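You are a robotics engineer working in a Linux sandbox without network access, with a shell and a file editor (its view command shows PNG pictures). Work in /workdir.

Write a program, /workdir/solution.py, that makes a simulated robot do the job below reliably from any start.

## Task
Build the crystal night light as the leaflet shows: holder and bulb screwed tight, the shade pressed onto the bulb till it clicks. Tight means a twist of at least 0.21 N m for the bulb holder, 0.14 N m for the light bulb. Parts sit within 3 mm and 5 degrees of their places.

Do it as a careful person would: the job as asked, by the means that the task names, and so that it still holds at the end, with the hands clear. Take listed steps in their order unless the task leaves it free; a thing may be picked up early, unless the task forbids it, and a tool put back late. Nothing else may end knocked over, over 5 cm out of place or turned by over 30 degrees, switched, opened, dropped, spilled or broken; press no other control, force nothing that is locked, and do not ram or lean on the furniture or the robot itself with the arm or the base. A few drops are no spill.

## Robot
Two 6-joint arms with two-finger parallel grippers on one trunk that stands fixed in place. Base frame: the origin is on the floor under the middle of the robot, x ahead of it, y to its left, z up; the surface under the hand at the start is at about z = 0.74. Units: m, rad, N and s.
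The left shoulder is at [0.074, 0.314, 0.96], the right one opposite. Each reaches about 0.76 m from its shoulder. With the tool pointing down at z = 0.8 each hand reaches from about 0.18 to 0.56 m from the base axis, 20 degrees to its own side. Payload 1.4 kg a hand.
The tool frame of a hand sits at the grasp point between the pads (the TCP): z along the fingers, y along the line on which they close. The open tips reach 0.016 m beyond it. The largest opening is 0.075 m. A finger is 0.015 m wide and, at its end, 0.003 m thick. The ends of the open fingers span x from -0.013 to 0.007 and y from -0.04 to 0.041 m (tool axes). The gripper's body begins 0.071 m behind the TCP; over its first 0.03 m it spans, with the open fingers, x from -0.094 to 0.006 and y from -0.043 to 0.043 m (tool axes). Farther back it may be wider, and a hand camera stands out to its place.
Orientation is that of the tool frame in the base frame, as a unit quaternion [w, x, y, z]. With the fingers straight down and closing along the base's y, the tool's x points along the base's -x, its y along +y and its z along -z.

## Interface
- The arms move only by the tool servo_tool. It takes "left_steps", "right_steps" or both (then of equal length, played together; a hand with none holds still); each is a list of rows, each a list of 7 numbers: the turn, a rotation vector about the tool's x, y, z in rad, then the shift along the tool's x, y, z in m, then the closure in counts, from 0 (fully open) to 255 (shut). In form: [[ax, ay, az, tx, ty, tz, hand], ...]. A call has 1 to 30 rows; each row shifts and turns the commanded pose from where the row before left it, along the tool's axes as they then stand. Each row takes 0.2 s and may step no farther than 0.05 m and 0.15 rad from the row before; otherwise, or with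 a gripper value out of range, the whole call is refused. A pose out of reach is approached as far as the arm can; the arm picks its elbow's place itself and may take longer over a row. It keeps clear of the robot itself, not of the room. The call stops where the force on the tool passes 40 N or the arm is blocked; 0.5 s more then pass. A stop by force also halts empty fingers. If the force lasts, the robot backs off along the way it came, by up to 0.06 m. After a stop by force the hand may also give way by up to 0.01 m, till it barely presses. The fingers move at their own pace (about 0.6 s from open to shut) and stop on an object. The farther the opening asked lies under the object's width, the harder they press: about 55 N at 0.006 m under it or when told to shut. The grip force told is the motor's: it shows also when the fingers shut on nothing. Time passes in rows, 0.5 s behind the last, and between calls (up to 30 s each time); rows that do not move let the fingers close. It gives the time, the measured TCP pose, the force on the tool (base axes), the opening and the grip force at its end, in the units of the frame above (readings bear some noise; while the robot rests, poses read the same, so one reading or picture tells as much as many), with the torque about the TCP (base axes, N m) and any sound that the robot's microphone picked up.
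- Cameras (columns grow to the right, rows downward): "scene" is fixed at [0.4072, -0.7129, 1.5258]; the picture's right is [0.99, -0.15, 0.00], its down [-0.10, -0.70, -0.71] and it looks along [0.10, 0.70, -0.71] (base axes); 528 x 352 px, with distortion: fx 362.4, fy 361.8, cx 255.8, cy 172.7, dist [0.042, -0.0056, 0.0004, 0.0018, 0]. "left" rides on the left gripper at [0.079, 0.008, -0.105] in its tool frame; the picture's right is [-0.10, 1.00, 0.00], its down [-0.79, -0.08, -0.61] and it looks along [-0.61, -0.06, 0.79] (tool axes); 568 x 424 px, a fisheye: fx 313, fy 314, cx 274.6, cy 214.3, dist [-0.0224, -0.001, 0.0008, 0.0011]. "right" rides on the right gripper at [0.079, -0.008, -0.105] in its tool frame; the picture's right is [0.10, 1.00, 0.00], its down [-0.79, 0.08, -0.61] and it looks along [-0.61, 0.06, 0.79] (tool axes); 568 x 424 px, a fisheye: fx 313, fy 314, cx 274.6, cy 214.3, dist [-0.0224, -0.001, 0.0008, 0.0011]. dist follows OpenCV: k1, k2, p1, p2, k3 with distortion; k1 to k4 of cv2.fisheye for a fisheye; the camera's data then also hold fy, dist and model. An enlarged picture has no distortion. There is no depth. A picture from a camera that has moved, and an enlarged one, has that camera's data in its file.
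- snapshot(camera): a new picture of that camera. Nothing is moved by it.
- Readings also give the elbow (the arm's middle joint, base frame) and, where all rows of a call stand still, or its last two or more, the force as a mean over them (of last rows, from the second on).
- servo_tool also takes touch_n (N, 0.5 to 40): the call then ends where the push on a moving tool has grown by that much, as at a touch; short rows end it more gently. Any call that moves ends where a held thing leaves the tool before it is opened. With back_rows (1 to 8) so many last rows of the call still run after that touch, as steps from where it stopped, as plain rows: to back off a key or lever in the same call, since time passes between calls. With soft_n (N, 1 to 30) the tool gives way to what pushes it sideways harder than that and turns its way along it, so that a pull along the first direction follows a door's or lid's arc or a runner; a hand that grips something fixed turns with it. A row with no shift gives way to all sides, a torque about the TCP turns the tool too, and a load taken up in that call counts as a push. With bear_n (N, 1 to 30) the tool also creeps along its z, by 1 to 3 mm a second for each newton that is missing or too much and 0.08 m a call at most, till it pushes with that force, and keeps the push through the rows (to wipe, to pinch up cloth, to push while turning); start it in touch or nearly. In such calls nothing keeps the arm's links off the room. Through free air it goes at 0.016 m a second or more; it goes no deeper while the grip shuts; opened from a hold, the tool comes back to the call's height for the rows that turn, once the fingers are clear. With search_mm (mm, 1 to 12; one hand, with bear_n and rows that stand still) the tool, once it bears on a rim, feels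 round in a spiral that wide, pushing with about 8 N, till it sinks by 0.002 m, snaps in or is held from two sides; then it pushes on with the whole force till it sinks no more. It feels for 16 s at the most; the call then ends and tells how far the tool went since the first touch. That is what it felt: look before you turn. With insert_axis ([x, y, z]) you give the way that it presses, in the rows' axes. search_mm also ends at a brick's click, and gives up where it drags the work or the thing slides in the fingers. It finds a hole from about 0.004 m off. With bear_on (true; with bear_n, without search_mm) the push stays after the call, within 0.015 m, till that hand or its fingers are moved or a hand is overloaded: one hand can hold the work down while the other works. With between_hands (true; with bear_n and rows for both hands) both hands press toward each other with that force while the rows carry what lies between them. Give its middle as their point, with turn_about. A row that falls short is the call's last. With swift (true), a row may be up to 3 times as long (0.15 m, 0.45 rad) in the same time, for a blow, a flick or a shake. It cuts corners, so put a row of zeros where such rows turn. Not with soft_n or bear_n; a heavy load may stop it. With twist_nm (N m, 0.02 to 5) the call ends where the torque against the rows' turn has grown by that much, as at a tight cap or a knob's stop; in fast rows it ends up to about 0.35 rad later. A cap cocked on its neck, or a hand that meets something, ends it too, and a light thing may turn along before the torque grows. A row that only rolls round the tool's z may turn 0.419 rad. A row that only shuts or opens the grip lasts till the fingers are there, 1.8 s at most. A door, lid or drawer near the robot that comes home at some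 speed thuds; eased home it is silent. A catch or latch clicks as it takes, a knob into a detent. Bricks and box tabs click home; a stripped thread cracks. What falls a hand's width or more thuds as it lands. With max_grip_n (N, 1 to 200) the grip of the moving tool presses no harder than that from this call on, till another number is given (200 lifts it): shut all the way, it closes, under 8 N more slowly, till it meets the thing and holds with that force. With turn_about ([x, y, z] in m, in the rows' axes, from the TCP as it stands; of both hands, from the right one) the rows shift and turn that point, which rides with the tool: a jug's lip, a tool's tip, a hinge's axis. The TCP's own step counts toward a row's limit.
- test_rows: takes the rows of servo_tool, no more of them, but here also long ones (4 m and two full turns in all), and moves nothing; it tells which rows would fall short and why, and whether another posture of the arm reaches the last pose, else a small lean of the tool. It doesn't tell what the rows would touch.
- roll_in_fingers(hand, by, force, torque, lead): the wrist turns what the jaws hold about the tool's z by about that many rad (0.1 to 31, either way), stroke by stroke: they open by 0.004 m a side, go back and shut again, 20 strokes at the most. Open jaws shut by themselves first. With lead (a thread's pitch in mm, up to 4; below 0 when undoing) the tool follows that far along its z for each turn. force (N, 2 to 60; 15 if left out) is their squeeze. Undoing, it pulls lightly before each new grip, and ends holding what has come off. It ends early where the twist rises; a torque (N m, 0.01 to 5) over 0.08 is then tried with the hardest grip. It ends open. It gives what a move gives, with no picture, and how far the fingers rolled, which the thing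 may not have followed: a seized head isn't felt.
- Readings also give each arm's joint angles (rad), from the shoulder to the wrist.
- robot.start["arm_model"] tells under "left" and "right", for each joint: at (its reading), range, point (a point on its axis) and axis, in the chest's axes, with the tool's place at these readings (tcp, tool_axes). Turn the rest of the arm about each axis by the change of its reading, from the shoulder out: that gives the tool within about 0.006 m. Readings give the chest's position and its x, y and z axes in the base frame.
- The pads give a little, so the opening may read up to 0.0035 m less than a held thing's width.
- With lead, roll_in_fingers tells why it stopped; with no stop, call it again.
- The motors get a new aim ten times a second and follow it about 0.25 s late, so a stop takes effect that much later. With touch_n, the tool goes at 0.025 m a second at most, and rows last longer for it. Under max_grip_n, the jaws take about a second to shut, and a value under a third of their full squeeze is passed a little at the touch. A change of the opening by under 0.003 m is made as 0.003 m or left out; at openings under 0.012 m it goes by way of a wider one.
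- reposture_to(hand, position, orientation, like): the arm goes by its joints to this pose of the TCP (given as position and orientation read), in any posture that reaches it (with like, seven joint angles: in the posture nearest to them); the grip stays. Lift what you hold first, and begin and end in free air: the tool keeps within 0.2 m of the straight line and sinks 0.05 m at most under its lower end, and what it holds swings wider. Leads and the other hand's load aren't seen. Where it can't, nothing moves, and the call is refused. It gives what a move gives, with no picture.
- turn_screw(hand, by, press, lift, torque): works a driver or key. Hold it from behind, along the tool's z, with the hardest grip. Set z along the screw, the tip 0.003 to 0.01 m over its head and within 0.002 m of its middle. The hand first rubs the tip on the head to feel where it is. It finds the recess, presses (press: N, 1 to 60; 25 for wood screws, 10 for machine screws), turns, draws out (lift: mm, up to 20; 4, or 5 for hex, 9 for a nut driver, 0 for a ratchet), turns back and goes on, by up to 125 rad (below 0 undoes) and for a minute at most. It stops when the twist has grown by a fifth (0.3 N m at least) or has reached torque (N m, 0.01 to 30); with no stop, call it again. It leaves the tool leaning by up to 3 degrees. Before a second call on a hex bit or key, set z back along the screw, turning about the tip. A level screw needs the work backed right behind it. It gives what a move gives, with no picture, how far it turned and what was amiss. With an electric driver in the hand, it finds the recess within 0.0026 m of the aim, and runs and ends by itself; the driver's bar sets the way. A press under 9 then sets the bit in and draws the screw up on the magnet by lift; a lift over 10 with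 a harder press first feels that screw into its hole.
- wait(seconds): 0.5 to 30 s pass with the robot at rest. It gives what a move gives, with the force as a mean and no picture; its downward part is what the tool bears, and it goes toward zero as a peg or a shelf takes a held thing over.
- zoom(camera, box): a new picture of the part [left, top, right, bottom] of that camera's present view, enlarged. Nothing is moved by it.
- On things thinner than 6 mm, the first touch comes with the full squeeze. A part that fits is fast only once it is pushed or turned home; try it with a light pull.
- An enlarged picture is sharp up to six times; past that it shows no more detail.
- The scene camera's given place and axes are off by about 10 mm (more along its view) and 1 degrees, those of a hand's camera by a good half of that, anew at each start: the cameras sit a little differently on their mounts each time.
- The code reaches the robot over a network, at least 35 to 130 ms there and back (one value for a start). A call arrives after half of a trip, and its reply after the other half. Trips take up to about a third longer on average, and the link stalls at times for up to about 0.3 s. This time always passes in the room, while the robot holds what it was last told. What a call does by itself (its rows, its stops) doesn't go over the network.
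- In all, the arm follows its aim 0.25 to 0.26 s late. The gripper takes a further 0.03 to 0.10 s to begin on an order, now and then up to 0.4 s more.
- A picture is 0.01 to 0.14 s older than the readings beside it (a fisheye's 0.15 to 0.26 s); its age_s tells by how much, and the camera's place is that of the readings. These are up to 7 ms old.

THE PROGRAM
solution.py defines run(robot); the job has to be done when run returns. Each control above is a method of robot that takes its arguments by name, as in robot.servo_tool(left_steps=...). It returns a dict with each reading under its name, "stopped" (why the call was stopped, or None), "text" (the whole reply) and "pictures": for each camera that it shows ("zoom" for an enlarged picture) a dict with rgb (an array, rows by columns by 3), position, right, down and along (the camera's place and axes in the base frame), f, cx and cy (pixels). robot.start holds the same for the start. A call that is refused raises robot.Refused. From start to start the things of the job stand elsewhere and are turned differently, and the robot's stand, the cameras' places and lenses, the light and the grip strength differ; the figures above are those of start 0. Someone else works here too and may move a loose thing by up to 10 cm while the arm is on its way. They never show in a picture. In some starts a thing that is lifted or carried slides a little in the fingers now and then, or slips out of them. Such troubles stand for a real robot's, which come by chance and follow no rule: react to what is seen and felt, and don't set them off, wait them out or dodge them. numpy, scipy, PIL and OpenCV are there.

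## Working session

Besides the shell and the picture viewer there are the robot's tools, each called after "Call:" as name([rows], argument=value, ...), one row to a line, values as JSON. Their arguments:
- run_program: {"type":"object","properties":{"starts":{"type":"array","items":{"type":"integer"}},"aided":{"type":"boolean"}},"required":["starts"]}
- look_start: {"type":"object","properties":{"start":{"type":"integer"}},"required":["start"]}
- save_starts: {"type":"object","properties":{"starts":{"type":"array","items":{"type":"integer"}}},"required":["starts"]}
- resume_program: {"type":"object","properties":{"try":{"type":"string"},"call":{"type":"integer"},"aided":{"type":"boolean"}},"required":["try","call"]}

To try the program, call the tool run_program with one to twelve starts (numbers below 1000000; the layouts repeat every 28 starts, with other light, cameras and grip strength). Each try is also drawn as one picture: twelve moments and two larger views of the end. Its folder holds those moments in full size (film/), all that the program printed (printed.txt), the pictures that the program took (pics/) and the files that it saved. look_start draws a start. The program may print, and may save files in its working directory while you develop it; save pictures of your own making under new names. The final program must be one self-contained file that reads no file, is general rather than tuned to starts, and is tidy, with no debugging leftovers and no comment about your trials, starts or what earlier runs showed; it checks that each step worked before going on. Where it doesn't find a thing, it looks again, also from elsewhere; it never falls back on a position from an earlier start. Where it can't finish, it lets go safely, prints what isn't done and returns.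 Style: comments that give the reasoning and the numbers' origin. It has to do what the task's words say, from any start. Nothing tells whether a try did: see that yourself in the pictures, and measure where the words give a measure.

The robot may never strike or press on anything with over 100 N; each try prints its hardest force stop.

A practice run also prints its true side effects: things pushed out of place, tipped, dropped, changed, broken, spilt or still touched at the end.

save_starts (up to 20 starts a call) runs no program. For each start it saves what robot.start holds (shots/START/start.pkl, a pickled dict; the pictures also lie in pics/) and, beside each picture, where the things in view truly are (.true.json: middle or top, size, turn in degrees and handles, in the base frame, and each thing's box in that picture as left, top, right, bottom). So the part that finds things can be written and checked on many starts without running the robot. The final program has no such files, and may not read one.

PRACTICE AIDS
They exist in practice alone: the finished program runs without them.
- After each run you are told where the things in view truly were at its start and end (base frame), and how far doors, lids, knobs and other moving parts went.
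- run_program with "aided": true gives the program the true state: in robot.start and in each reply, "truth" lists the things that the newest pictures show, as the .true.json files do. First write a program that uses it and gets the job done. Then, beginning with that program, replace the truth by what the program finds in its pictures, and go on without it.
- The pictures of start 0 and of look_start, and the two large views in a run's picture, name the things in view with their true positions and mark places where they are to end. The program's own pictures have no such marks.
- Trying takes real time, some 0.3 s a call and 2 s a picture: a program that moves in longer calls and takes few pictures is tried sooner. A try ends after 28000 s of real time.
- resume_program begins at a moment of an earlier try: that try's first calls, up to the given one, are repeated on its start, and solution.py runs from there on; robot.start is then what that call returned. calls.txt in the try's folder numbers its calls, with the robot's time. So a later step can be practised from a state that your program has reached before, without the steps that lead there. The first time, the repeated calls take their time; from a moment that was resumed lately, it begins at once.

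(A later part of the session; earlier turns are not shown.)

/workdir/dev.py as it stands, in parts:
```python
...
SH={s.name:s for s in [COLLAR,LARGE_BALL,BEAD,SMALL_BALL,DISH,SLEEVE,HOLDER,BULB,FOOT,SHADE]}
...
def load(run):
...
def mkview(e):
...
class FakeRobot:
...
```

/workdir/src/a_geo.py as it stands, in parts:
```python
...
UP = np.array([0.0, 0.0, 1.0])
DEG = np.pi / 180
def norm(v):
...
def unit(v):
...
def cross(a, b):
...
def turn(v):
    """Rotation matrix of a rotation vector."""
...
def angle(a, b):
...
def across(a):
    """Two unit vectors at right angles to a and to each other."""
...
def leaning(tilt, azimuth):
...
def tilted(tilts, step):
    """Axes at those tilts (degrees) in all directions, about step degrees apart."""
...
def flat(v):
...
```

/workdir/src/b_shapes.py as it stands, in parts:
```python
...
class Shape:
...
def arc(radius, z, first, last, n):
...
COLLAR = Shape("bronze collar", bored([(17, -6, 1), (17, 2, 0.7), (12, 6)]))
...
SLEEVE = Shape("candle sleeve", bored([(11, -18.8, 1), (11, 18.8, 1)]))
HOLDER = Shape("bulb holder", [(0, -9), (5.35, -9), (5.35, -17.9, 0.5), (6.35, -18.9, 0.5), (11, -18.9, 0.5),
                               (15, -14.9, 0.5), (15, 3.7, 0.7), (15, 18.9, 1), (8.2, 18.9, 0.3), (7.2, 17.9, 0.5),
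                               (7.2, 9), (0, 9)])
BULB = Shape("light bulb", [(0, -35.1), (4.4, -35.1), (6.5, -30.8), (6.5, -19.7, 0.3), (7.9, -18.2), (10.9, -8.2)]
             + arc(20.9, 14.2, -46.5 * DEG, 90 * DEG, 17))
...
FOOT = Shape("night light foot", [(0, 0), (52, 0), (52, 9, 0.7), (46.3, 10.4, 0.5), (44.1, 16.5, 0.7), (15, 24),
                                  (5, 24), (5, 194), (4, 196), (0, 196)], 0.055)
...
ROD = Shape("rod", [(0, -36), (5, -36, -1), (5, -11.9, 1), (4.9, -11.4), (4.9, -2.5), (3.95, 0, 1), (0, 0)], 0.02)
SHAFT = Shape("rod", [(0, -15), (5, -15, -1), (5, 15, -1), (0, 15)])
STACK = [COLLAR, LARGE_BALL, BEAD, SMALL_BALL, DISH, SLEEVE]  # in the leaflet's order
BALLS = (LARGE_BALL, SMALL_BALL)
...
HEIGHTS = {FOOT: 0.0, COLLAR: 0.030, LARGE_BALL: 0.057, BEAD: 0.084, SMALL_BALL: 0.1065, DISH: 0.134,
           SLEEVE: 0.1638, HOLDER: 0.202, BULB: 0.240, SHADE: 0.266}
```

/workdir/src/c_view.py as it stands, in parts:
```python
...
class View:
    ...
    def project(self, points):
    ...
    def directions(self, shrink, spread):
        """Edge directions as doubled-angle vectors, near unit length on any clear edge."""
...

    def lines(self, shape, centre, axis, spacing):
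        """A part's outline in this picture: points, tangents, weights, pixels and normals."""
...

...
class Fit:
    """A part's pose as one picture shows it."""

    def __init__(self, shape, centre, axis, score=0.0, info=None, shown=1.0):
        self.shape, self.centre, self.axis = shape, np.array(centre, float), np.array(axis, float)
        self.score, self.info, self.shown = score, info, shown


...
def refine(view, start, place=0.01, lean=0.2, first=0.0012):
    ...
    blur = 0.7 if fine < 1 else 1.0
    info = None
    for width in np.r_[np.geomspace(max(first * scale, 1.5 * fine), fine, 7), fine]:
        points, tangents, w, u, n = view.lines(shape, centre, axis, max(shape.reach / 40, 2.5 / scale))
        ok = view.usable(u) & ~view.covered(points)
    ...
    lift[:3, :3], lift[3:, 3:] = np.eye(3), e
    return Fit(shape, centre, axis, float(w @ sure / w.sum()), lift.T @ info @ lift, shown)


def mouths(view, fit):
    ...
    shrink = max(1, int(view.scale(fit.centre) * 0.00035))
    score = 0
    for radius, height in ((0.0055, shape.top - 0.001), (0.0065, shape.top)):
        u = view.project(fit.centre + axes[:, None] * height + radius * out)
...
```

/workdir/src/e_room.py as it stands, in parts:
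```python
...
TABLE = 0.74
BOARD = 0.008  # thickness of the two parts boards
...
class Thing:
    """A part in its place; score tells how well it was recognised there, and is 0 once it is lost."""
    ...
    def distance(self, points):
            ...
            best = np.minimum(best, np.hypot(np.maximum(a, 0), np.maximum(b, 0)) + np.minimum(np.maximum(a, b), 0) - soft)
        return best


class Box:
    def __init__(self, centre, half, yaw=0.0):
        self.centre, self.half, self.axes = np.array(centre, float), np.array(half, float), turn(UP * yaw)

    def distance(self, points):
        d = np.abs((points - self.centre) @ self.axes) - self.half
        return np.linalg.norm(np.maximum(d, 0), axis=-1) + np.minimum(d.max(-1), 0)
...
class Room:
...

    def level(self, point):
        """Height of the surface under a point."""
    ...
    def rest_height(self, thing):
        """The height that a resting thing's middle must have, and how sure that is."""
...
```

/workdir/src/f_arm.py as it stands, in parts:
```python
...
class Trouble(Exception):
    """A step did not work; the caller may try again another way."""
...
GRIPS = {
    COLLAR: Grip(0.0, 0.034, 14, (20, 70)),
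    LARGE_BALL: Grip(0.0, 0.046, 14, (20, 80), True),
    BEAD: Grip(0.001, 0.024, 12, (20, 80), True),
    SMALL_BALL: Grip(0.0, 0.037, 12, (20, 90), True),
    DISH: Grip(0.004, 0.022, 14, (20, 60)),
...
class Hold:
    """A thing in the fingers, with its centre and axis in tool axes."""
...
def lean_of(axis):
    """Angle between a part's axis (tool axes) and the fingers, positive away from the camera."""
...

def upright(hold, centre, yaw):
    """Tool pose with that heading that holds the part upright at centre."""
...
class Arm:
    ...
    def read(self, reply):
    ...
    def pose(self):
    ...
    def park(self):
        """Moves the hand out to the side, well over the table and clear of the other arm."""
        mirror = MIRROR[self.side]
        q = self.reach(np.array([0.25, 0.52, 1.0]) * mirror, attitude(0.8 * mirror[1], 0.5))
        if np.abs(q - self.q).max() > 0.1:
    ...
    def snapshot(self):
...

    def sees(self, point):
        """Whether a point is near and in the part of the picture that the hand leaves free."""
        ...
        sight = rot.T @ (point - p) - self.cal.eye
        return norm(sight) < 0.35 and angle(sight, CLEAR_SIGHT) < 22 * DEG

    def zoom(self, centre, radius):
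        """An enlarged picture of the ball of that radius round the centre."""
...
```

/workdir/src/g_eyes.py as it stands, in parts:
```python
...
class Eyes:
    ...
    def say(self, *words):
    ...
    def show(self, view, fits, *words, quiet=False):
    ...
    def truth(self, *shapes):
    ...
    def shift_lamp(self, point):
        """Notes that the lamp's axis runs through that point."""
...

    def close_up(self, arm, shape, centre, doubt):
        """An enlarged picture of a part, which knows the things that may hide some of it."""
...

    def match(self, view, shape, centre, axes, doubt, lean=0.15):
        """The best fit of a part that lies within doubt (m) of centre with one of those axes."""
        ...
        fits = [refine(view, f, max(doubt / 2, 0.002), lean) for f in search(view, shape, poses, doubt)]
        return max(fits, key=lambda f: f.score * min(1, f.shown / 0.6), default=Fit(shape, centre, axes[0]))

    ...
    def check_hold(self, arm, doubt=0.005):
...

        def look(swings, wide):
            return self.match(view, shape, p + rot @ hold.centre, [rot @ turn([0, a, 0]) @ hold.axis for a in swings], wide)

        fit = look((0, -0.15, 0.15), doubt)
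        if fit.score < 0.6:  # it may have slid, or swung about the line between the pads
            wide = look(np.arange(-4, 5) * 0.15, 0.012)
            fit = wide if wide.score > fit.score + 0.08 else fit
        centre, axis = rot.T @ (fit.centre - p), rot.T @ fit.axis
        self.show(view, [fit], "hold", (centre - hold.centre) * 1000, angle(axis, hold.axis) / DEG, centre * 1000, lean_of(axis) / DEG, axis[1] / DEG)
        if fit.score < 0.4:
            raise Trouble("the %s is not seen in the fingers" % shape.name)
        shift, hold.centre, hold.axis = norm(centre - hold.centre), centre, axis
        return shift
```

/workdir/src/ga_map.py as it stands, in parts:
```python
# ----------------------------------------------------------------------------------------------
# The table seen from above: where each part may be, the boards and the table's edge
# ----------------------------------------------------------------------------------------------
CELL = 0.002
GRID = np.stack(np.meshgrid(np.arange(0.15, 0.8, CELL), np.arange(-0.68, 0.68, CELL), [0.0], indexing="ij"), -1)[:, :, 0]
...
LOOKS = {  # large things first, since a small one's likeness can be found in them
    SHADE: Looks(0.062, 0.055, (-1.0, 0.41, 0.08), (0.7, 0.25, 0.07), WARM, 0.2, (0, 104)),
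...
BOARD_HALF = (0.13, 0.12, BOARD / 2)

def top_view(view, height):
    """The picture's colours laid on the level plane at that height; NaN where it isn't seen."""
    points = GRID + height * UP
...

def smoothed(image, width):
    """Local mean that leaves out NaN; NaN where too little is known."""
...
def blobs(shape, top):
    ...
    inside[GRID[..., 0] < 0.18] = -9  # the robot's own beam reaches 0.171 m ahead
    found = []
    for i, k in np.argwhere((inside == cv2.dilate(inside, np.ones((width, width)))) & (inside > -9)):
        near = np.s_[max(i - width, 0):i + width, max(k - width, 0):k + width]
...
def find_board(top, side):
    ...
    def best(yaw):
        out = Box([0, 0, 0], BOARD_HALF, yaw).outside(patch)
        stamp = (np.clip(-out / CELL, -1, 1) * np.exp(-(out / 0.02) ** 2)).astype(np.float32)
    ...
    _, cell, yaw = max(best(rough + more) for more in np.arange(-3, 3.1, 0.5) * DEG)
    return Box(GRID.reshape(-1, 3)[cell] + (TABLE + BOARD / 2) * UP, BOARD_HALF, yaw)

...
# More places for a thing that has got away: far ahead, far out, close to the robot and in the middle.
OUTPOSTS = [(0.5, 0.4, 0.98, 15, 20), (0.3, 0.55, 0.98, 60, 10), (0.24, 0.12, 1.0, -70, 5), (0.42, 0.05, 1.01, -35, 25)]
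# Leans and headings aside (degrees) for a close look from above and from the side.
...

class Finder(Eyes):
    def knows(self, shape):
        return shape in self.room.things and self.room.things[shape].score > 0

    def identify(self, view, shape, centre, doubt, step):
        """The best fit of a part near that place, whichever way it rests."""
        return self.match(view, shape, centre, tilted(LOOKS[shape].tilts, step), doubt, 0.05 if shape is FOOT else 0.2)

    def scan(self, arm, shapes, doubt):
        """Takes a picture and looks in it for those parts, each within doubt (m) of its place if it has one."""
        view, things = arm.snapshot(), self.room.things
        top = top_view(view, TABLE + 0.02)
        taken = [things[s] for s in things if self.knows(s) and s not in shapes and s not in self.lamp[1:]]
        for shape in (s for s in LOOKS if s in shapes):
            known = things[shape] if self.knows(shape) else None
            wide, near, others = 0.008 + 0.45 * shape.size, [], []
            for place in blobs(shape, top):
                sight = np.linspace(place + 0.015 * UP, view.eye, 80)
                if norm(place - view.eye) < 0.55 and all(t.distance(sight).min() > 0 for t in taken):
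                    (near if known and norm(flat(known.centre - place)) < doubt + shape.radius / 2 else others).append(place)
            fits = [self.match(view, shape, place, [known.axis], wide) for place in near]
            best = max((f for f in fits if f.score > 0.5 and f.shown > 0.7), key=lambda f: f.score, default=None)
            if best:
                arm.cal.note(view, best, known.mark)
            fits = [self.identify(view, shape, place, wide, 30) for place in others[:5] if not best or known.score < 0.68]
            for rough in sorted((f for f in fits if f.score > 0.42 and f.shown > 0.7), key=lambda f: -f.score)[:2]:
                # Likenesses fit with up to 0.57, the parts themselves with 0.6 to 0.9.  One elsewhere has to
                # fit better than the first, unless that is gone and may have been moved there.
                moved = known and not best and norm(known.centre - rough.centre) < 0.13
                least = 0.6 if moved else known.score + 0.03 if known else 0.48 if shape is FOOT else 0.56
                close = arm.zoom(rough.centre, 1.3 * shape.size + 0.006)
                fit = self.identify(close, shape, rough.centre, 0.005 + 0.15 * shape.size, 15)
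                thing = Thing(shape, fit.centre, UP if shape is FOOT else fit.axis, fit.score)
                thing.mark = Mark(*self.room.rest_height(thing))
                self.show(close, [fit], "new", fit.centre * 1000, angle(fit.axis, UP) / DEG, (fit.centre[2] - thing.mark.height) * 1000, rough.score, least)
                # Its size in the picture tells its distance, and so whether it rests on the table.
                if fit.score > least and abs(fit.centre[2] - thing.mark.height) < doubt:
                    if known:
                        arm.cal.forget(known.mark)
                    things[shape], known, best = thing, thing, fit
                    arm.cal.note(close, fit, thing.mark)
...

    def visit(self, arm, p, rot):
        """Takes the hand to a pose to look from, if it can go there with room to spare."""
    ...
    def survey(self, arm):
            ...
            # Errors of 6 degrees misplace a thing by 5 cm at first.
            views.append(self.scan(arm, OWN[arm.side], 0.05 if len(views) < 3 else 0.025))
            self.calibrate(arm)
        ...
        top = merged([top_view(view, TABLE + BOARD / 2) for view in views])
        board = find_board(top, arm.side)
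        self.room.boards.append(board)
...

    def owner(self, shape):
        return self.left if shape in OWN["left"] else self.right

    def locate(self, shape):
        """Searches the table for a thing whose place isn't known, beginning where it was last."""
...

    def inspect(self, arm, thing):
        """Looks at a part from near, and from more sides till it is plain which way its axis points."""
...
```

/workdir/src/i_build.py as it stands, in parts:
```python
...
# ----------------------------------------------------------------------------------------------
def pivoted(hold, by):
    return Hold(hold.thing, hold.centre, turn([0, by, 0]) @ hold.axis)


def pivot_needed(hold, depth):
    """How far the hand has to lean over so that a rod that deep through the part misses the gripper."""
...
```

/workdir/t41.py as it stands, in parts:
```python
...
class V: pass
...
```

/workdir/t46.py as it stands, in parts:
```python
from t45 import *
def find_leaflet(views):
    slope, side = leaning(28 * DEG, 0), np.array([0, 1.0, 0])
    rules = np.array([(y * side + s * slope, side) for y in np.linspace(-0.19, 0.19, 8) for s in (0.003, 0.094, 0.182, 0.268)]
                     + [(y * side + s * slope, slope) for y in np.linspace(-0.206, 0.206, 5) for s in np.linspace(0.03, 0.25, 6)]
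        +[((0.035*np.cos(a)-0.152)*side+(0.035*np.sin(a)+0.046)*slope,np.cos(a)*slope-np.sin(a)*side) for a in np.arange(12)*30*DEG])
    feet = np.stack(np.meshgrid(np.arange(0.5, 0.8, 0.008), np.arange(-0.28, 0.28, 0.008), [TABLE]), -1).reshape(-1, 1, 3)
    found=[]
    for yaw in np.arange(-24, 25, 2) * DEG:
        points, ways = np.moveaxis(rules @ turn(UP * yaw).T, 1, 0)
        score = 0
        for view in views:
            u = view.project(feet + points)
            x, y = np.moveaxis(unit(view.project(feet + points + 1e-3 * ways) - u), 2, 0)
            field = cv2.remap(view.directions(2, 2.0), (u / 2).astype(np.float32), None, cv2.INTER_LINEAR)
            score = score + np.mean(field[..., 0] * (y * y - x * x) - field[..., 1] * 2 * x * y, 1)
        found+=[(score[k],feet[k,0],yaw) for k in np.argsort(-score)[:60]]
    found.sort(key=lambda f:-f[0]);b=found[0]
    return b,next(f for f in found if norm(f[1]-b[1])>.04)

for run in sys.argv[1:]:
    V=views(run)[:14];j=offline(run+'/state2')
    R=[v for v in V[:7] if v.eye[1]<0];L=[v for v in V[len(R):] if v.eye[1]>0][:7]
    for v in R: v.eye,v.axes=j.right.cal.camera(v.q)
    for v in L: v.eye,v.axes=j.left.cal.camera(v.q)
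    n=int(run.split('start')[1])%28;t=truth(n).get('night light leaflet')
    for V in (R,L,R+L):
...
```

View /workdir/v/a.png

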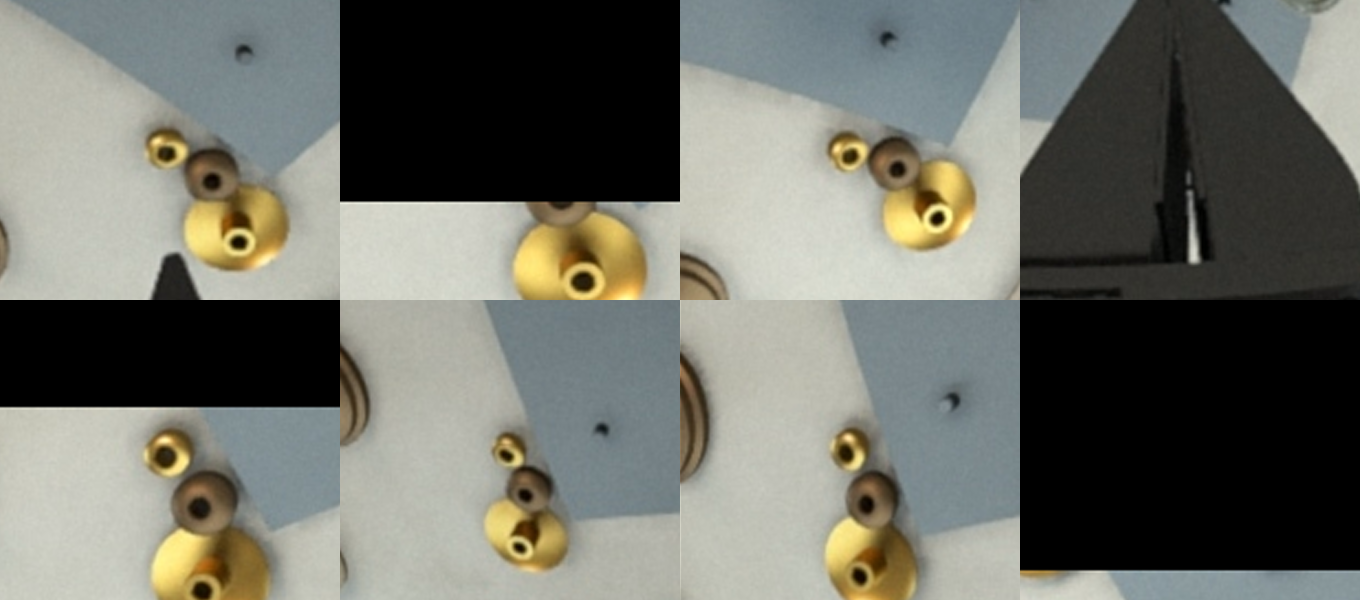

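```bash
cd /workdir && python3 - <<'E'
s=open('src/c_view.py').read()
s=s.replace('''    """A part's pose as one picture shows it."""

    def __init__(self, shape, centre, axis, score=0.0, info=None, shown=1.0):
        self.shape, self.centre, self.axis = shape, np.array(centre, float), np.array(axis, float)
        self.score, self.info, self.shown = score, info, shown
''','''    """A part's pose as one picture shows it: the share of its outline that is shown there, and the
    share of that which lies on edges (score).  Since a third does so by chance, what speaks for
    the pose is the length of outline matched beyond that (support)."""

    def __init__(self, shape, centre, axis, score=0.0, info=None, shown=1.0, length=0.0):
        self.shape, self.centre, self.axis = shape, np.array(centre, float), np.array(axis, float)
        self.score, self.info, self.shown, self.support = score, info, shown, (score - 1 / 3) * length
''')
s=s.replace("    info = None\n    for width","    spacing = max(shape.reach / 40, 2.5 / scale)\n    for width").replace("view.lines(shape, centre, axis, max(shape.reach / 40, 2.5 / scale))","view.lines(shape, centre, axis, spacing)")
s=s.replace("lift.T @ info @ lift, shown)","lift.T @ info @ lift, shown, w.sum() * spacing)")
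open('src/c_view.py','w').write(s)
E
cat > t47.py <<'E'
# table of score/support against lean error for hold views
from dev import *
j=Job(FakeRobot())
def row(run,n,true_lean=None,D={}):
    e=[e for e in D.setdefault(run,None) or D.update({run:load(run)}) or D[run] if e[0]==n][0];v=mkview(e);nm,c,a,sc=e[4][0];sh=SH[nm];p,R=v.tool
    a=R.T@a;c=R.T@(c-p);g=GRIPS[sh].place;seat=c+g*a
    if true_lean is not None: a=attitude(0,true_lean*DEG).T@UP
    out=[]
    for d in (-40,-20,-10,-5,0,5,10,20,40):
        b=turn([0,d*DEG,0])@a;f=j.match(v,sh,p+R@(seat-g*b),[R@b],.008,.05)
        out.append('%4.0f %.2f %3.0f'%((lean_of(R.T@f.axis)-lean_of(a))/DEG,f.score,f.support*1000))
    print(run[-2:],n,nm[-6:],'%4.0f'%(lean_of(a)/DEG),'|'.join(out),flush=True)
if __name__=='__main__':
  row('039_start84',160,-75);row('039_start84',172,-75);row('039_start85',114,40);row('039_start89',169,84);row('039_start88',75,40);row('039_start88',101,43)
  seen=set()
  for run in ('039_start88','039_start86','039_start89'):
    for e in load(run):
        if e[1]=='hold' and (run,e[4][0][0]) not in seen: seen.add((run,e[4][0][0]));row(run,e[0])
E
python3 t47.py
```

```text
84 160 t bulb  -75  -40 0.43  22| -13 0.55  56|  -0 0.72  86|   0 0.72  89|   0 0.73  89|   6 0.72  67|  11 0.76  72|  21 0.77  66|  40 0.77  57
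84 172 t bulb  -75  -39 0.38  12| -13 0.50  46|  -8 0.52  48|   0 0.68  79|   0 0.68  81|   7 0.68  61|  11 0.70  63|  20 0.71  58|  39 0.71  50
85 114 p dish   40  -37 0.26 -32| -20 0.24 -37| -10 0.29 -16|  -3 0.41  31|  -1 0.47  55|  -0 0.73 155|   7 0.37  14|  21 0.38  14|  37 0.73 136
89 169 t bulb   84  -36 0.59  57| -20 0.66  73|  -9 0.66  76|  -5 0.69  83|  -0 0.73  93|   2 0.68  80|   7 0.64  74|  17 0.54  47|  41 0.50  34
88 75 l ball   40  -40 0.65  74| -18 0.71  88|  -5 0.71  82|  -1 0.85 112|   0 0.83 105|   3 0.75  85|   7 0.84  84|  12 0.75  68|  40 0.67  77
88 101 l ball   43  -39 0.75  81| -14 0.78  85|  -8 0.90 107|  -4 0.87  99|  -3 0.85  96|   6 0.83  66|   9 0.83  66|  21 0.59  45|  36 0.74  79
88 61 collar   34  -40 0.34   2| -18 0.47  27|  -0 0.92 110|  -0 0.93 112|   0 0.93 112|   0 0.93 112|   3 0.55  40|  19 0.43  17|  46 0.46  30
88 75 l ball   47  -40 0.66  77| -19 0.70  84|  -7 0.82 104|  -7 0.81 101|  -0 0.83  83|   0 0.84  84|   1 0.81  77|  22 0.48  32|  40 0.70  85
88 88 s bead   19  -42 0.42  14| -19 0.47  21|  -0 0.92  88|  -0 0.93  90|   0 0.93  90|   0 0.93  88|   0 0.92  88|  25 0.50  27|  42 0.54  33
88 100 l ball   35  -40 0.70  71| -19 0.73  82|  -3 0.80  90|  -1 0.85  98|   2 0.85  97|   5 0.83  90|   6 0.77  80|  19 0.83  64|  41 0.69  68
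88 114 p dish   39  -43 0.25 -32| -18 0.23 -41|  -6 0.34   3|  -0 0.70 141|  -0 0.73 154|   0 0.64 120|  10 0.30 -15|  22 0.39  16|  41 0.71 111
88 126 sleeve   75  -38 0.40  12| -24 0.66  35|  -9 0.51  31|  -1 0.65  59|   0 0.83  93|   0 0.83  93|   2 0.74  77|  15 0.43  18|  38 0.40  12
88 138 holder   76  -41 0.43  25| -20 0.55  40|  -7 0.47  35|  -0 0.92 149|  -0 0.92 150|   0 0.92 150|   0 0.92 150|  21 0.45  31|  40 0.38  12
88 171 t bulb   57  -40 0.53  54| -14 0.59  59|  -1 0.78  98|  -0 0.79 101|   0 0.79 102|   1 0.79 101|   1 0.76  93|  19 0.58  59|  39 0.64  76
88 211 pshade   38  -36 0.24 -82| -20 0.28 -47|  -5 0.36  25|  -4 0.47 115|   1 0.55 180|   1 0.54 170|   7 0.44  93|  15 0.35  13|  40 0.27 -29
86 51 collar   40  -40 0.22 -23| -20 0.33  -0|  -0 0.90 101|  -0 0.93 105|  -0 0.94 106|   0 0.94 106|   6 0.53  34|  18 0.37   9|  42 0.31  -4
86 64 l ball   41  -37 0.72  85| -19 0.73  86|  -2 0.89 110|   0 0.88 106|  -0 0.89 100|   2 0.91  95|   2 0.90  93|  20 0.50  32|  39 0.74  90
86 76 s bead   40  -40 0.37   6| -19 0.39   9|  -0 0.93  92|  -0 0.93  92|   0 0.93  92|   0 0.93  92|   8 0.59  40|  19 0.49  25|  34 0.43  13
86 89 l ball   39  -39 0.67  65| -17 0.70  71|  -3 0.79  81|  -0 0.85  90|   0 0.86  89|   4 0.83  77|   7 0.87  70|  20 0.53  35|  41 0.69  70
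86 102 p dish   34  -44 0.21 -45| -24 0.18 -56|  -2 0.37  12|  -0 0.56  88|  -0 0.72 147|   0 0.73 152|   7 0.26 -27|  24 0.28 -17|  45 0.68 102
86 114 sleeve   40  -39 0.35   4| -17 0.35   4|  -2 0.82  82|  -0 0.87  89|   0 0.88  90|   3 0.76  70|   5 0.64  38|  20 0.47  17|  41 0.36   5
86 127 holder   91  -43 0.45  22| -19 0.38  13|  -4 0.60  74|  -0 0.89 151|   0 0.89 152|   0 0.89 152|   8 0.49  45|  20 0.41  21|  38 0.43  27
86 152 t bulb   55  -39 0.51  51| -15 0.60  64|  -1 0.80 104|  -0 0.81 108|  -0 0.81 109|   0 0.81 109|   1 0.75  93|  19 0.55  52|  39 0.65  78
89 54 collar   40  -40 0.26 -15| -21 0.30  -7|  -0 0.95 109|  -0 0.95 110|   0 0.96 111|   0 0.95 111|   6 0.44  18|  19 0.37   8|  35 0.35   3
89 72 l ball   39  -37 0.62  65| -18 0.64  69|  -5 0.68  73|  -1 0.75  82|   0 0.76  84|   2 0.75  70|   4 0.73  64|  22 0.41  14|  40 0.63  67
89 85 s bead   21  -45 0.38   8| -18 0.41  12|  -0 0.91  80|  -0 0.92  81|   0 0.92  82|   0 0.91  81|   0 0.90  78|  20 0.54  34|  36 0.45  17
89 97 l ball   42  -39 0.67  65| -19 0.69  68|  -3 0.81  83|  -0 0.86  86|   0 0.87  89|   0 0.92  90|   2 0.89  78|  18 0.49  26|  41 0.70  70
89 110 p dish   34  -38 0.19 -57| -23 0.25 -32|  -6 0.39  20|  -0 0.71 144|  -0 0.72 148|   5 0.40  25|   9 0.32  -5|  25 0.31  -5|  43 0.52  52
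89 122 sleeve   42  -39 0.35   2| -17 0.37   6|  -2 0.81  78|  -2 0.81  78|  -1 0.82  81|   0 0.79  57|   1 0.78  56|  18 0.38   7|  41 0.37   7
89 136 holder   55  -40 0.38  12| -20 0.47  36|  -9 0.47  35|  -0 0.80  86|  -0 0.81  89|   0 0.80  87|   0 0.79  86|  18 0.44  26|  41 0.35   4
89 169 t bulb   91  -39 0.60  58| -19 0.66  73|  -8 0.72  88|  -7 0.73  92|  -1 0.65  77|   2 0.59  60|   6 0.57  57|  19 0.41  17|  39 0.51  32
```

```bash
cd /workdir && cat > t48.py <<'E'
from dev import *
j=Job(FakeRobot())
D={e[0]:e for e in load('039_start88')}
for n in (222,219,226):
  e=D[n];v=mkview(e);nm,c,a,sc=e[4][0];sh=SH[nm];d=c-v.eye
  for k in np.arange(-.04,.081,.02):
    f=max((refine(v,g,.006,.03) for g in search(v,sh,[(c+d*k,UP)],.01)),key=lambda f:f.score);print(n,'%.2f'%k,'%.2f %.0f'%(f.score,f.support*1000),(f.centre-c)*1000,'rough %.2f'%search(v,sh,[(c+d*k,UP)],.01)[0].score)
# both selection rules on all table views
n_all=0
for run in ('039_start88','039_start86','039_start89','039_start85','039_start84'):
  for e in load(run):
    if e[1] in('inspect',):
        v=mkview(e);nm,c,a,sc=e[4][0];sh=SH[nm]
        if sh in BALLS or sc<.5: continue
        d=c-v.eye;poses=[(c+d*.05*k,b) for k in (0,-1,1) for b in tilted(LOOKS[sh].tilts,15)]
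        F=[refine(v,f,.008,.2) for f in search(v,sh,poses,.016,5)];A=max(F[:3],key=lambda f:f.score*min(1,f.shown/.6));B=max(F,key=lambda f:f.support);n_all+=1
        if norm(A.centre-B.centre)>.002 or angle(A.axis,B.axis)>.06: print(run,e[0],nm,'A %.2f %.0f tilt %.0f | B %.2f %.0f tilt %.0f'%(A.score,A.support*1e3,angle(A.axis,UP)/DEG,B.score,B.support*1e3,angle(B.axis,UP)/DEG),(A.centre-B.centre)*1e3)
print(n_all)
E
python3 t48.py
```

```text
222 -0.04 0.67 66 [-0.32  0.71 -0.02] rough 0.51
222 -0.02 0.69 68 [-0.16  0.36 -0.01] rough 0.64
222 0.00 0.69 69 [-0.05  0.11 -0.01] rough 0.68
222 0.02 0.69 70 [ 0.03 -0.09 -0.  ] rough 0.64
222 0.04 0.80 84 [ 0.37 -3.73 -0.03] rough 0.54
222 0.06 0.70 68 [  4.18 -12.23   0.02] rough 0.50
222 0.08 0.67 77 [  5.64 -16.24   0.05] rough 0.58
219 -0.04 0.50 39 [-6.73 10.71  0.05] rough 0.41
219 -0.02 0.76 117 [-0.03  0.06  0.01] rough 0.50
219 0.00 0.75 116 [ 0.02 -0.07  0.  ] rough 0.55
219 0.02 0.75 115 [ 0.05 -0.15 -0.  ] rough 0.51
219 0.04 0.74 113 [ 0.09 -0.26 -0.01] rough 0.43
219 0.06 0.69 88 [  4.61 -10.71   0.11] rough 0.36
219 0.08 0.64 65 [  8.42 -22.43   0.16] rough 0.38
226 -0.04 0.82 78 [ 0.08 -0.19 -0.04] rough 0.57
226 -0.02 0.82 78 [ 0.11 -0.27 -0.05] rough 0.52
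226 0.00 0.59 41 [ 0.24 -0.56  1.53] rough 0.49
226 0.02 0.61 44 [  4.25 -12.17   1.32] rough 0.53
226 0.04 0.67 50 [  3.68 -10.62  -1.91] rough 0.64
226 0.06 0.66 48 [  3.82 -10.99  -1.85] rough 0.69
226 0.08 0.67 49 [  4.09 -11.7   -1.73] rough 0.69
039_start86 178 light bulb A 0.61 47 tilt 65 | B 0.63 62 tilt 69 [ 1.03 -6.42 -0.21]
41
```

```bash
cd /workdir && cat > ed.py <<'E'
def edit(path,*pairs):
    s=open(path).read()
    for a,b in zip(pairs[::2],pairs[1::2]):
        if isinstance(a,tuple):
            i=s.index(a[0]);k=s.index(a[1],i) if a[1] else len(s);assert s.count(a[0])==1,a[0];s=s[:i]+b+s[k:]
        else:
            assert s.count(a)==1,(s.count(a),a);s=s.replace(a,b)
    open(path,'w').write(s)
E
python3 - <<'E'
from ed import edit
edit('src/b_shapes.py',
'STACK = [COLLAR,','''# Sleeve, holder and bulb as one, from the holder's middle: so tall a shape tells its distance well.
CANDLE = Shape("candle", [(0, -57), (11, -57, 1), (11, -18.9, 0.5), (15, -14.9, 0.5), (15, 3.7, 0.7), (15, 18.9, 1),
                          (7.9, 18.9), (10.9, 29.8)] + arc(20.9, 52.2, -46.5 * DEG, 90 * DEG, 17))
STACK = [COLLAR,''')
edit('src/e_room.py',
'''        return best

''','''        return best

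    def hull(self):
        """Points on its surface, but for those on anything as thin as the rod."""
        out = leaning(np.full(16, np.pi / 2), np.arange(16) * np.pi / 8)[:2].T @ np.array(across(self.axis))
        r, z = (a[self.shape.r > 0.006, None, None] for a in (self.shape.r, self.shape.z))
        return (self.centre + r * out + z * self.axis).reshape(-1, 3)

''',
'''    def __init__(self, centre, half, yaw=0.0):
        self.centre, self.half, self.axes = np.array(centre, float), np.array(half, float), turn(UP * yaw)''',
'''    def __init__(self, centre, half, axes=np.eye(3)):
        self.centre, self.half, self.axes = np.array(centre, float), np.array(half, float), axes''')
edit('src/f_arm.py',
'''np.array([0.25, 0.52, 1.0]) * mirror, attitude(0.8 * mirror[1], 0.5))''','''np.array([0.28, 0.46, 1.0]) * mirror, attitude(0.63 * mirror[1], 0.5))''',
'''def upright(hold''','''def pivoted(hold, by):
    return Hold(hold.thing, hold.centre, turn([0, -by, 0]).T @ hold.axis)


def upright(hold'''.replace('turn([0, -by, 0]).T','turn([0, by, 0])'))
edit('src/i_build.py',('def pivoted','def pivot_needed'),'')
edit('src/g_eyes.py',
('    def close_up','    def match'),'''    def placed(self):
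        """The things whose places are known, those in a hand included."""
        things = {shape: thing for shape, thing in self.room.things.items() if thing.score > 0}
        for arm in (self.left, self.right):
            if arm.held:
                (p, rot), shape = arm.pose(), arm.held.thing.shape
                things[shape] = Thing(shape, p + rot @ arm.held.centre, rot @ arm.held.axis)
        return things

    def close_up(self, arm, shape, centre, doubt):
        """An enlarged picture of a part, which knows the things that may hide some of it."""
        view = arm.zoom(centre, 1.1 * shape.size + doubt)
        own = {ROD: [FOOT], SHAFT: [FOOT], CANDLE: [FOOT, SLEEVE, HOLDER, BULB]}.get(shape, [shape])
        sight = np.linspace(view.eye, centre, 30)
        view.screens = [t for s, t in self.placed().items() if s not in own and t.distance(sight).min() < shape.size]
        return view

''',
'''key=lambda f: f.score * min(1, f.shown / 0.6), default''','key=lambda f: f.support, default',
('        def look(swings','        centre, axis = rot.T'),'''        def look(swings, wide):
            """It can slide between the pads and swing about the line through them, by those degrees."""
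            place = GRIPS[shape].place
            axes = [rot @ pivoted(hold, a * DEG).axis for a in swings]
            return [self.match(view, shape, p + rot @ (hold.centre + place * hold.axis) - place * a, [a], wide, 0.04) for a in axes]

        # Mostly it sits as before, so another pose has to have a fifth more support.
        fit = look([0], doubt)[0]
        for least, swings, wide in ((0.9, (-8, -4, 4, 8), doubt), (0.62, range(-40, 41, 5), 0.012)):
            if fit.score < least:
                other = max(look(swings, wide), key=lambda f: f.support)
                fit = other if other.support > fit.support + 0.2 * abs(fit.support) else fit
''',
'''        shift, hold.centre, hold.axis = norm(centre - hold.centre), centre, axis
''','''        shift, hold.centre = norm(centre - hold.centre), centre
        if shape not in BALLS or angle(axis, hold.axis) > 6 * DEG:  # a ball's axis shows only roughly
            hold.axis = axis
''')
edit('src/ga_map.py',
'''def top_view(view, height):
    """The picture's colours laid on the level plane at that height; NaN where it isn't seen."""''',
'''def top_view(view, height):
    """The picture's colours laid on the level plane at that height; NaN where it isn't seen."""''',
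'''def smoothed(''','''def blanked(top, view, height, things):
    """A top view with those things painted over in the table's colour."""
    mask = np.zeros(view.free.shape, np.uint8)
    for thing in things:
        cv2.fillConvexPoly(mask, cv2.convexHull(np.round(view.project(thing.hull())).astype(np.int32)), 1)
    hidden = cv2.remap(cv2.dilate(mask, np.ones((3, 3))), view.project(GRID + height * UP).astype(np.float32), None, cv2.INTER_NEAREST)
    return top * (hidden == 0)[..., None]


def smoothed(''',
'Box([0, 0, 0], BOARD_HALF, yaw)','Box([0, 0, 0], BOARD_HALF, turn(UP * yaw))',
'* UP, BOARD_HALF, yaw)','* UP, BOARD_HALF, turn(UP * yaw))',
'''

# ----------------------------------------------------------------------------------------------
# Finding things''','''

def find_leaflet(views):
    """The leaflet, as a box with a centimetre to spare.  It is an A3 sheet that leans back by 28 degrees,
    ruled into four by three panels, with a big circle in the last."""
    lean = turn([0, 28 * DEG, 0])
    _, side, slope = lean.T
    lines = np.array([(y * side + z * slope, side) for y in np.linspace(-0.19, 0.19, 8) for z in (0.003, 0.094, 0.182, 0.268)]
                     + [(y * side + z * slope, slope) for y in np.linspace(-0.206, 0.206, 5) for z in np.linspace(0.03, 0.25, 6)]
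                     + [((0.035 * np.cos(a) - 0.152) * side + (0.035 * np.sin(a) + 0.046) * slope, np.cos(a) * slope - np.sin(a) * side)
                        for a in np.arange(12) * 30 * DEG])
    places = np.stack(np.meshgrid(np.arange(0.5, 0.82, 0.008), np.arange(-0.3, 0.3, 0.008), [TABLE]), -1).reshape(-1, 1, 3)

    def best(yaw):
        points, ways = np.moveaxis(lines @ turn(UP * yaw).T, 1, 0)
        score = sum(view.agreement(places + points, ways, 2, 2.0) for view in views)
        return score.max(), score.argmax(), yaw

    _, n, yaw = max(best(yaw) for yaw in np.arange(-27, 28, 3) * DEG)
    axes = turn(UP * yaw) @ lean
    return Box(places[n, 0] + axes @ [0.04, 0, 0.149], [0.05, 0.22, 0.159], axes)


# ----------------------------------------------------------------------------------------------
# Finding things''',
'(0.3, 0.55, 0.98, 60, 10)','(0.32, 0.47, 0.98, 55, 25)',
('class Finder','    def visit'),'''class Finder(Eyes):
    def __init__(self, robot):
        super().__init__(robot)
        self.views = {}  # each arm's pictures from its lookouts

    def knows(self, shape):
        return shape in self.room.things and self.room.things[shape].score > 0

    def identify(self, view, shape, centre, doubt, step):
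        """The best fit of a part near that place, whichever way it rests."""
        if shape is FOOT:  # it carries along what is on its rod
            view.screens = [Thing(s, centre + HEIGHTS[s] * UP, UP) for s in self.lamp[1:]]
        return self.match(view, shape, centre, tilted(LOOKS[shape].tilts, step), doubt, 0.05 if shape is FOOT else 0.2)

    def in_the_open(self, point, eye, things):
        """Whether a point is neither in nor behind one of those things, the leaflet with its drawings or a wall."""
        sight = np.linspace(point, eye, 80)
        return all(t.distance(sight).min() > 0 for t in things + self.room.walls)

    def confirm(self, arm, rough, least, doubt):
        """Enlarges what may be a part.  If it fits with more than that score, and its size in the picture puts
        it within doubt (m) of the table, the part is taken to be there; gives that fit, or None."""
        shape, things = rough.shape, self.room.things
        view = arm.zoom(rough.centre, 1.3 * shape.size + 0.006)
        fit = self.identify(view, shape, rough.centre, 0.005 + 0.15 * shape.size, 15)
        thing = Thing(shape, fit.centre, UP if shape is FOOT else fit.axis, fit.score)
        thing.mark = Mark(*self.room.rest_height(thing))
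        self.show(view, [fit], "new", fit.centre * 1000, angle(fit.axis, UP) / DEG, (fit.centre[2] - thing.mark.height) * 1000, rough.score, least)
        if fit.score < least or abs(fit.centre[2] - thing.mark.height) > doubt:
            return None
        if shape in things:
            arm.cal.forget(things[shape].mark)
        things[shape] = thing
        arm.cal.note(view, fit, thing.mark)
        if shape is FOOT:
            self.shift_lamp(fit.centre)
        return fit

    def scan(self, arm, shapes, doubt):
        """Takes a picture and looks in it for those parts in turn, each within doubt (m) of its place if it has one."""
        view, height = arm.snapshot(), TABLE + 0.02
        top = top_view(view, height)
        taken = [t for s, t in self.placed().items() if s not in shapes and not (s in self.lamp and FOOT in shapes)]
        for shape in shapes:
            known = self.room.things[shape] if self.knows(shape) else None
            wide, shown, near, others = 0.008 + 0.45 * shape.size, 0.4 if shape is FOOT and self.lamp[1:] else 0.7, [], []
            for place in blobs(shape, blanked(top, view, height, taken)):
                if norm(place - view.eye) < 0.55 and self.in_the_open(place + 0.015 * UP, view.eye, taken):
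                    (near if known and norm(flat(known.centre - place)) < doubt + shape.radius / 2 else others).append(place)
            fits = [self.match(view, shape, place, [known.axis], wide) for place in near]
            best = max((f for f in fits if f.score > 0.5 and f.shown > shown), key=lambda f: f.score, default=None)
            if best:
                arm.cal.note(view, best, known.mark)
                sight = best.centre - view.eye
                known.centre = view.eye + sight * (known.centre[2] - view.eye[2]) / sight[2]
            fits = [self.identify(view, shape, place, wide, 30) for place in others[:5] if not best or known.score < 0.68]
            for rough in sorted((f for f in fits if f.score > 0.42 and f.shown > shown), key=lambda f: -f.score)[:2]:
                # Likenesses fit with up to 0.57, the parts themselves with 0.6 to 0.9.  One elsewhere has to
                # fit better than the first, unless that is gone and may have been moved there.
                moved = known and not best and norm(known.centre - rough.centre) < 0.13
                fit = self.confirm(arm, rough, 0.6 if moved else known.score + 0.03 if known else 0.48 if shape is FOOT else 0.56, doubt)
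                if fit:
                    known, best = self.room.things[shape], fit
            view.screens = []
            if best:
                taken.append(Thing(shape, best.centre, best.axis))
        self.show(view, [Fit(t.shape, t.centre, t.axis) for t in taken], "scan", quiet=True)
        return view

    def comb(self, arm, shape, point):
        """Looks for a part's outline all round a point, since its colour doesn't stand out on or against another."""
        others = [t for s, t in self.placed().items() if not (s in self.lamp and shape is FOOT)]
        for x, y in sorted(product((-1, 0, 1), repeat=2), key=np.linalg.norm):
            place = np.r_[point[:2] + 0.08 * np.array([x, y]), TABLE + LOOKS[shape].height]
            if arm.sees(place, 0.45) and not self.knows(shape):
                view = arm.zoom(place, shape.size + 0.045)
                view.screens = [t for t in others if norm(flat(t.centre - place)) < 0.2]
                rough = self.identify(view, shape, place, 0.045, 25)
                self.show(view, [rough], "comb", rough.centre * 1000)
                if rough.score > 0.5 and rough.shown > 0.5 and self.in_the_open(rough.centre + 0.003 * UP, view.eye, others):
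                    self.confirm(arm, rough, 0.6, 0.03)

''',
('        board = find_board','    def owner'),'''        self.room.add_board(find_board(top, arm.side), STUDS[arm.side])
        self.room.front = max(self.room.front, front_edge(top))
        for shape in self.room.things.keys() & OWN[arm.side]:
            thing = self.room.things[shape]
            thing.mark.height, thing.mark.doubt = self.room.rest_height(thing)
        self.calibrate(arm)
        self.views[arm.side] = views

    def map_table(self):
        """Surveys both halves of the table, and notes what the hands must keep off."""
        for arm in (self.right, self.left):
            if arm.side not in self.views:
                if self.views:
                    arm.other.park()
                self.survey(arm)
        leaflet = find_leaflet(self.views["right"] + self.views["left"])
        self.say("leaflet", leaflet.centre * 1000, np.arctan2(*leaflet.axes[1::-1, 0]) / DEG)
        # The table stands against a wall on the left, which leaves room for the board and the parts round it.
        wall = max(0.58, self.room.boards[1].centre[1] + 0.27)
        self.room.walls += [leaflet, Box([0.4, wall + 0.1, 1], [1, 0.1, 1])]
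        for thing in self.room.things.values():
            if leaflet.distance(thing.centre) < -0.005:  # one of its drawings
                thing.score = 0

''',
'views.append(self.scan(arm, OWN[arm.side],','views.append(self.scan(arm, [s for s in LOOKS if s in OWN[arm.side]],',
('    def locate','    def inspect'),'''    def neighbours(self, point):
        """The parts that lie loose round a point, the large ones first."""
        held = [arm.held.thing.shape for arm in (self.left, self.right) if arm.held]
        return [s for s in LOOKS if self.knows(s) and s not in held and (s not in self.lamp or not self.lamp[1:])
                and norm(flat(self.room.things[s].centre - point)) < 0.25]

    def locate(self, shape):
        """Searches the table for a thing whose place isn't known, beginning where it was last."""
        owner, last = self.owner(shape), self.room.things.get(shape)
        point = last and np.r_[last.centre[:2], TABLE]
        self.say("LOCATE", shape.name)
        for arm in (owner, owner.other):
            arm.other.park()
            arm.closure = 255
            for n, _ in enumerate(self.lookouts(arm, LOOKOUTS + OUTPOSTS, point)):
                # A part that has fallen may have pushed others aside.
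                self.scan(arm, (self.neighbours(point) if last and shape is not FOOT else []) + [shape], 0.025)
                if last and n in (1, 2, 3):
                    self.comb(arm, shape, point)
                if self.knows(shape):
                    self.truth(shape)
                    return
        raise Trouble("the %s can't be found" % shape.name)

    def look_round(self, arm, centre):
        """Checks from above that the loose things round a point have stayed put."""
        arm.other.park()
        arm.closure = 255
        if next(self.lookouts(arm, LOOKOUTS, centre), None):
            self.scan(arm, self.neighbours(centre), 0.025)

''')
edit('src/e_room.py','''    def level(self''','''    def add_board(self, board, studs):
        self.boards.append(board)
        self.studs += [Box(board.centre + board.axes @ [x, y, (BOARD + height) / 2], [width / 2, width / 2, height / 2], board.axes)
                       for x, y, width, height in np.array(studs) * 1e-3]

    def level(self''')
edit('src/c_view.py','''    def lines(self, shape''','''    def agreement(self, points, ways, shrink, spread):
        """How well the edges at rows of points run along those ways, as a mean for each row."""
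        u = self.project(points)
        x, y = np.moveaxis(unit(self.project(points + 1e-4 * ways) - u), 2, 0)
        field = cv2.remap(self.directions(shrink, spread), (u / shrink).astype(np.float32), None, cv2.INTER_LINEAR)
        return np.mean(field[..., 0] * (y * y - x * x) - field[..., 1] * 2 * x * y, 1)

    def lines(self, shape''',
('    score = 0\n    for radius','    found = []\n    while'),'''    score = sum(view.agreement(fit.centre + axes[:, None] * height + radius * out, np.cross(axes[:, None], out), shrink, 1.0) / 2
                for radius, height in ((0.0055, shape.top - 0.001), (0.0065, shape.top)))
''')
edit('src/f_arm.py','def sees(self, point):','def sees(self, point, within=0.35):','norm(sight) < 0.35 and','norm(sight) < within and')
E
```

```text
(no output)
```

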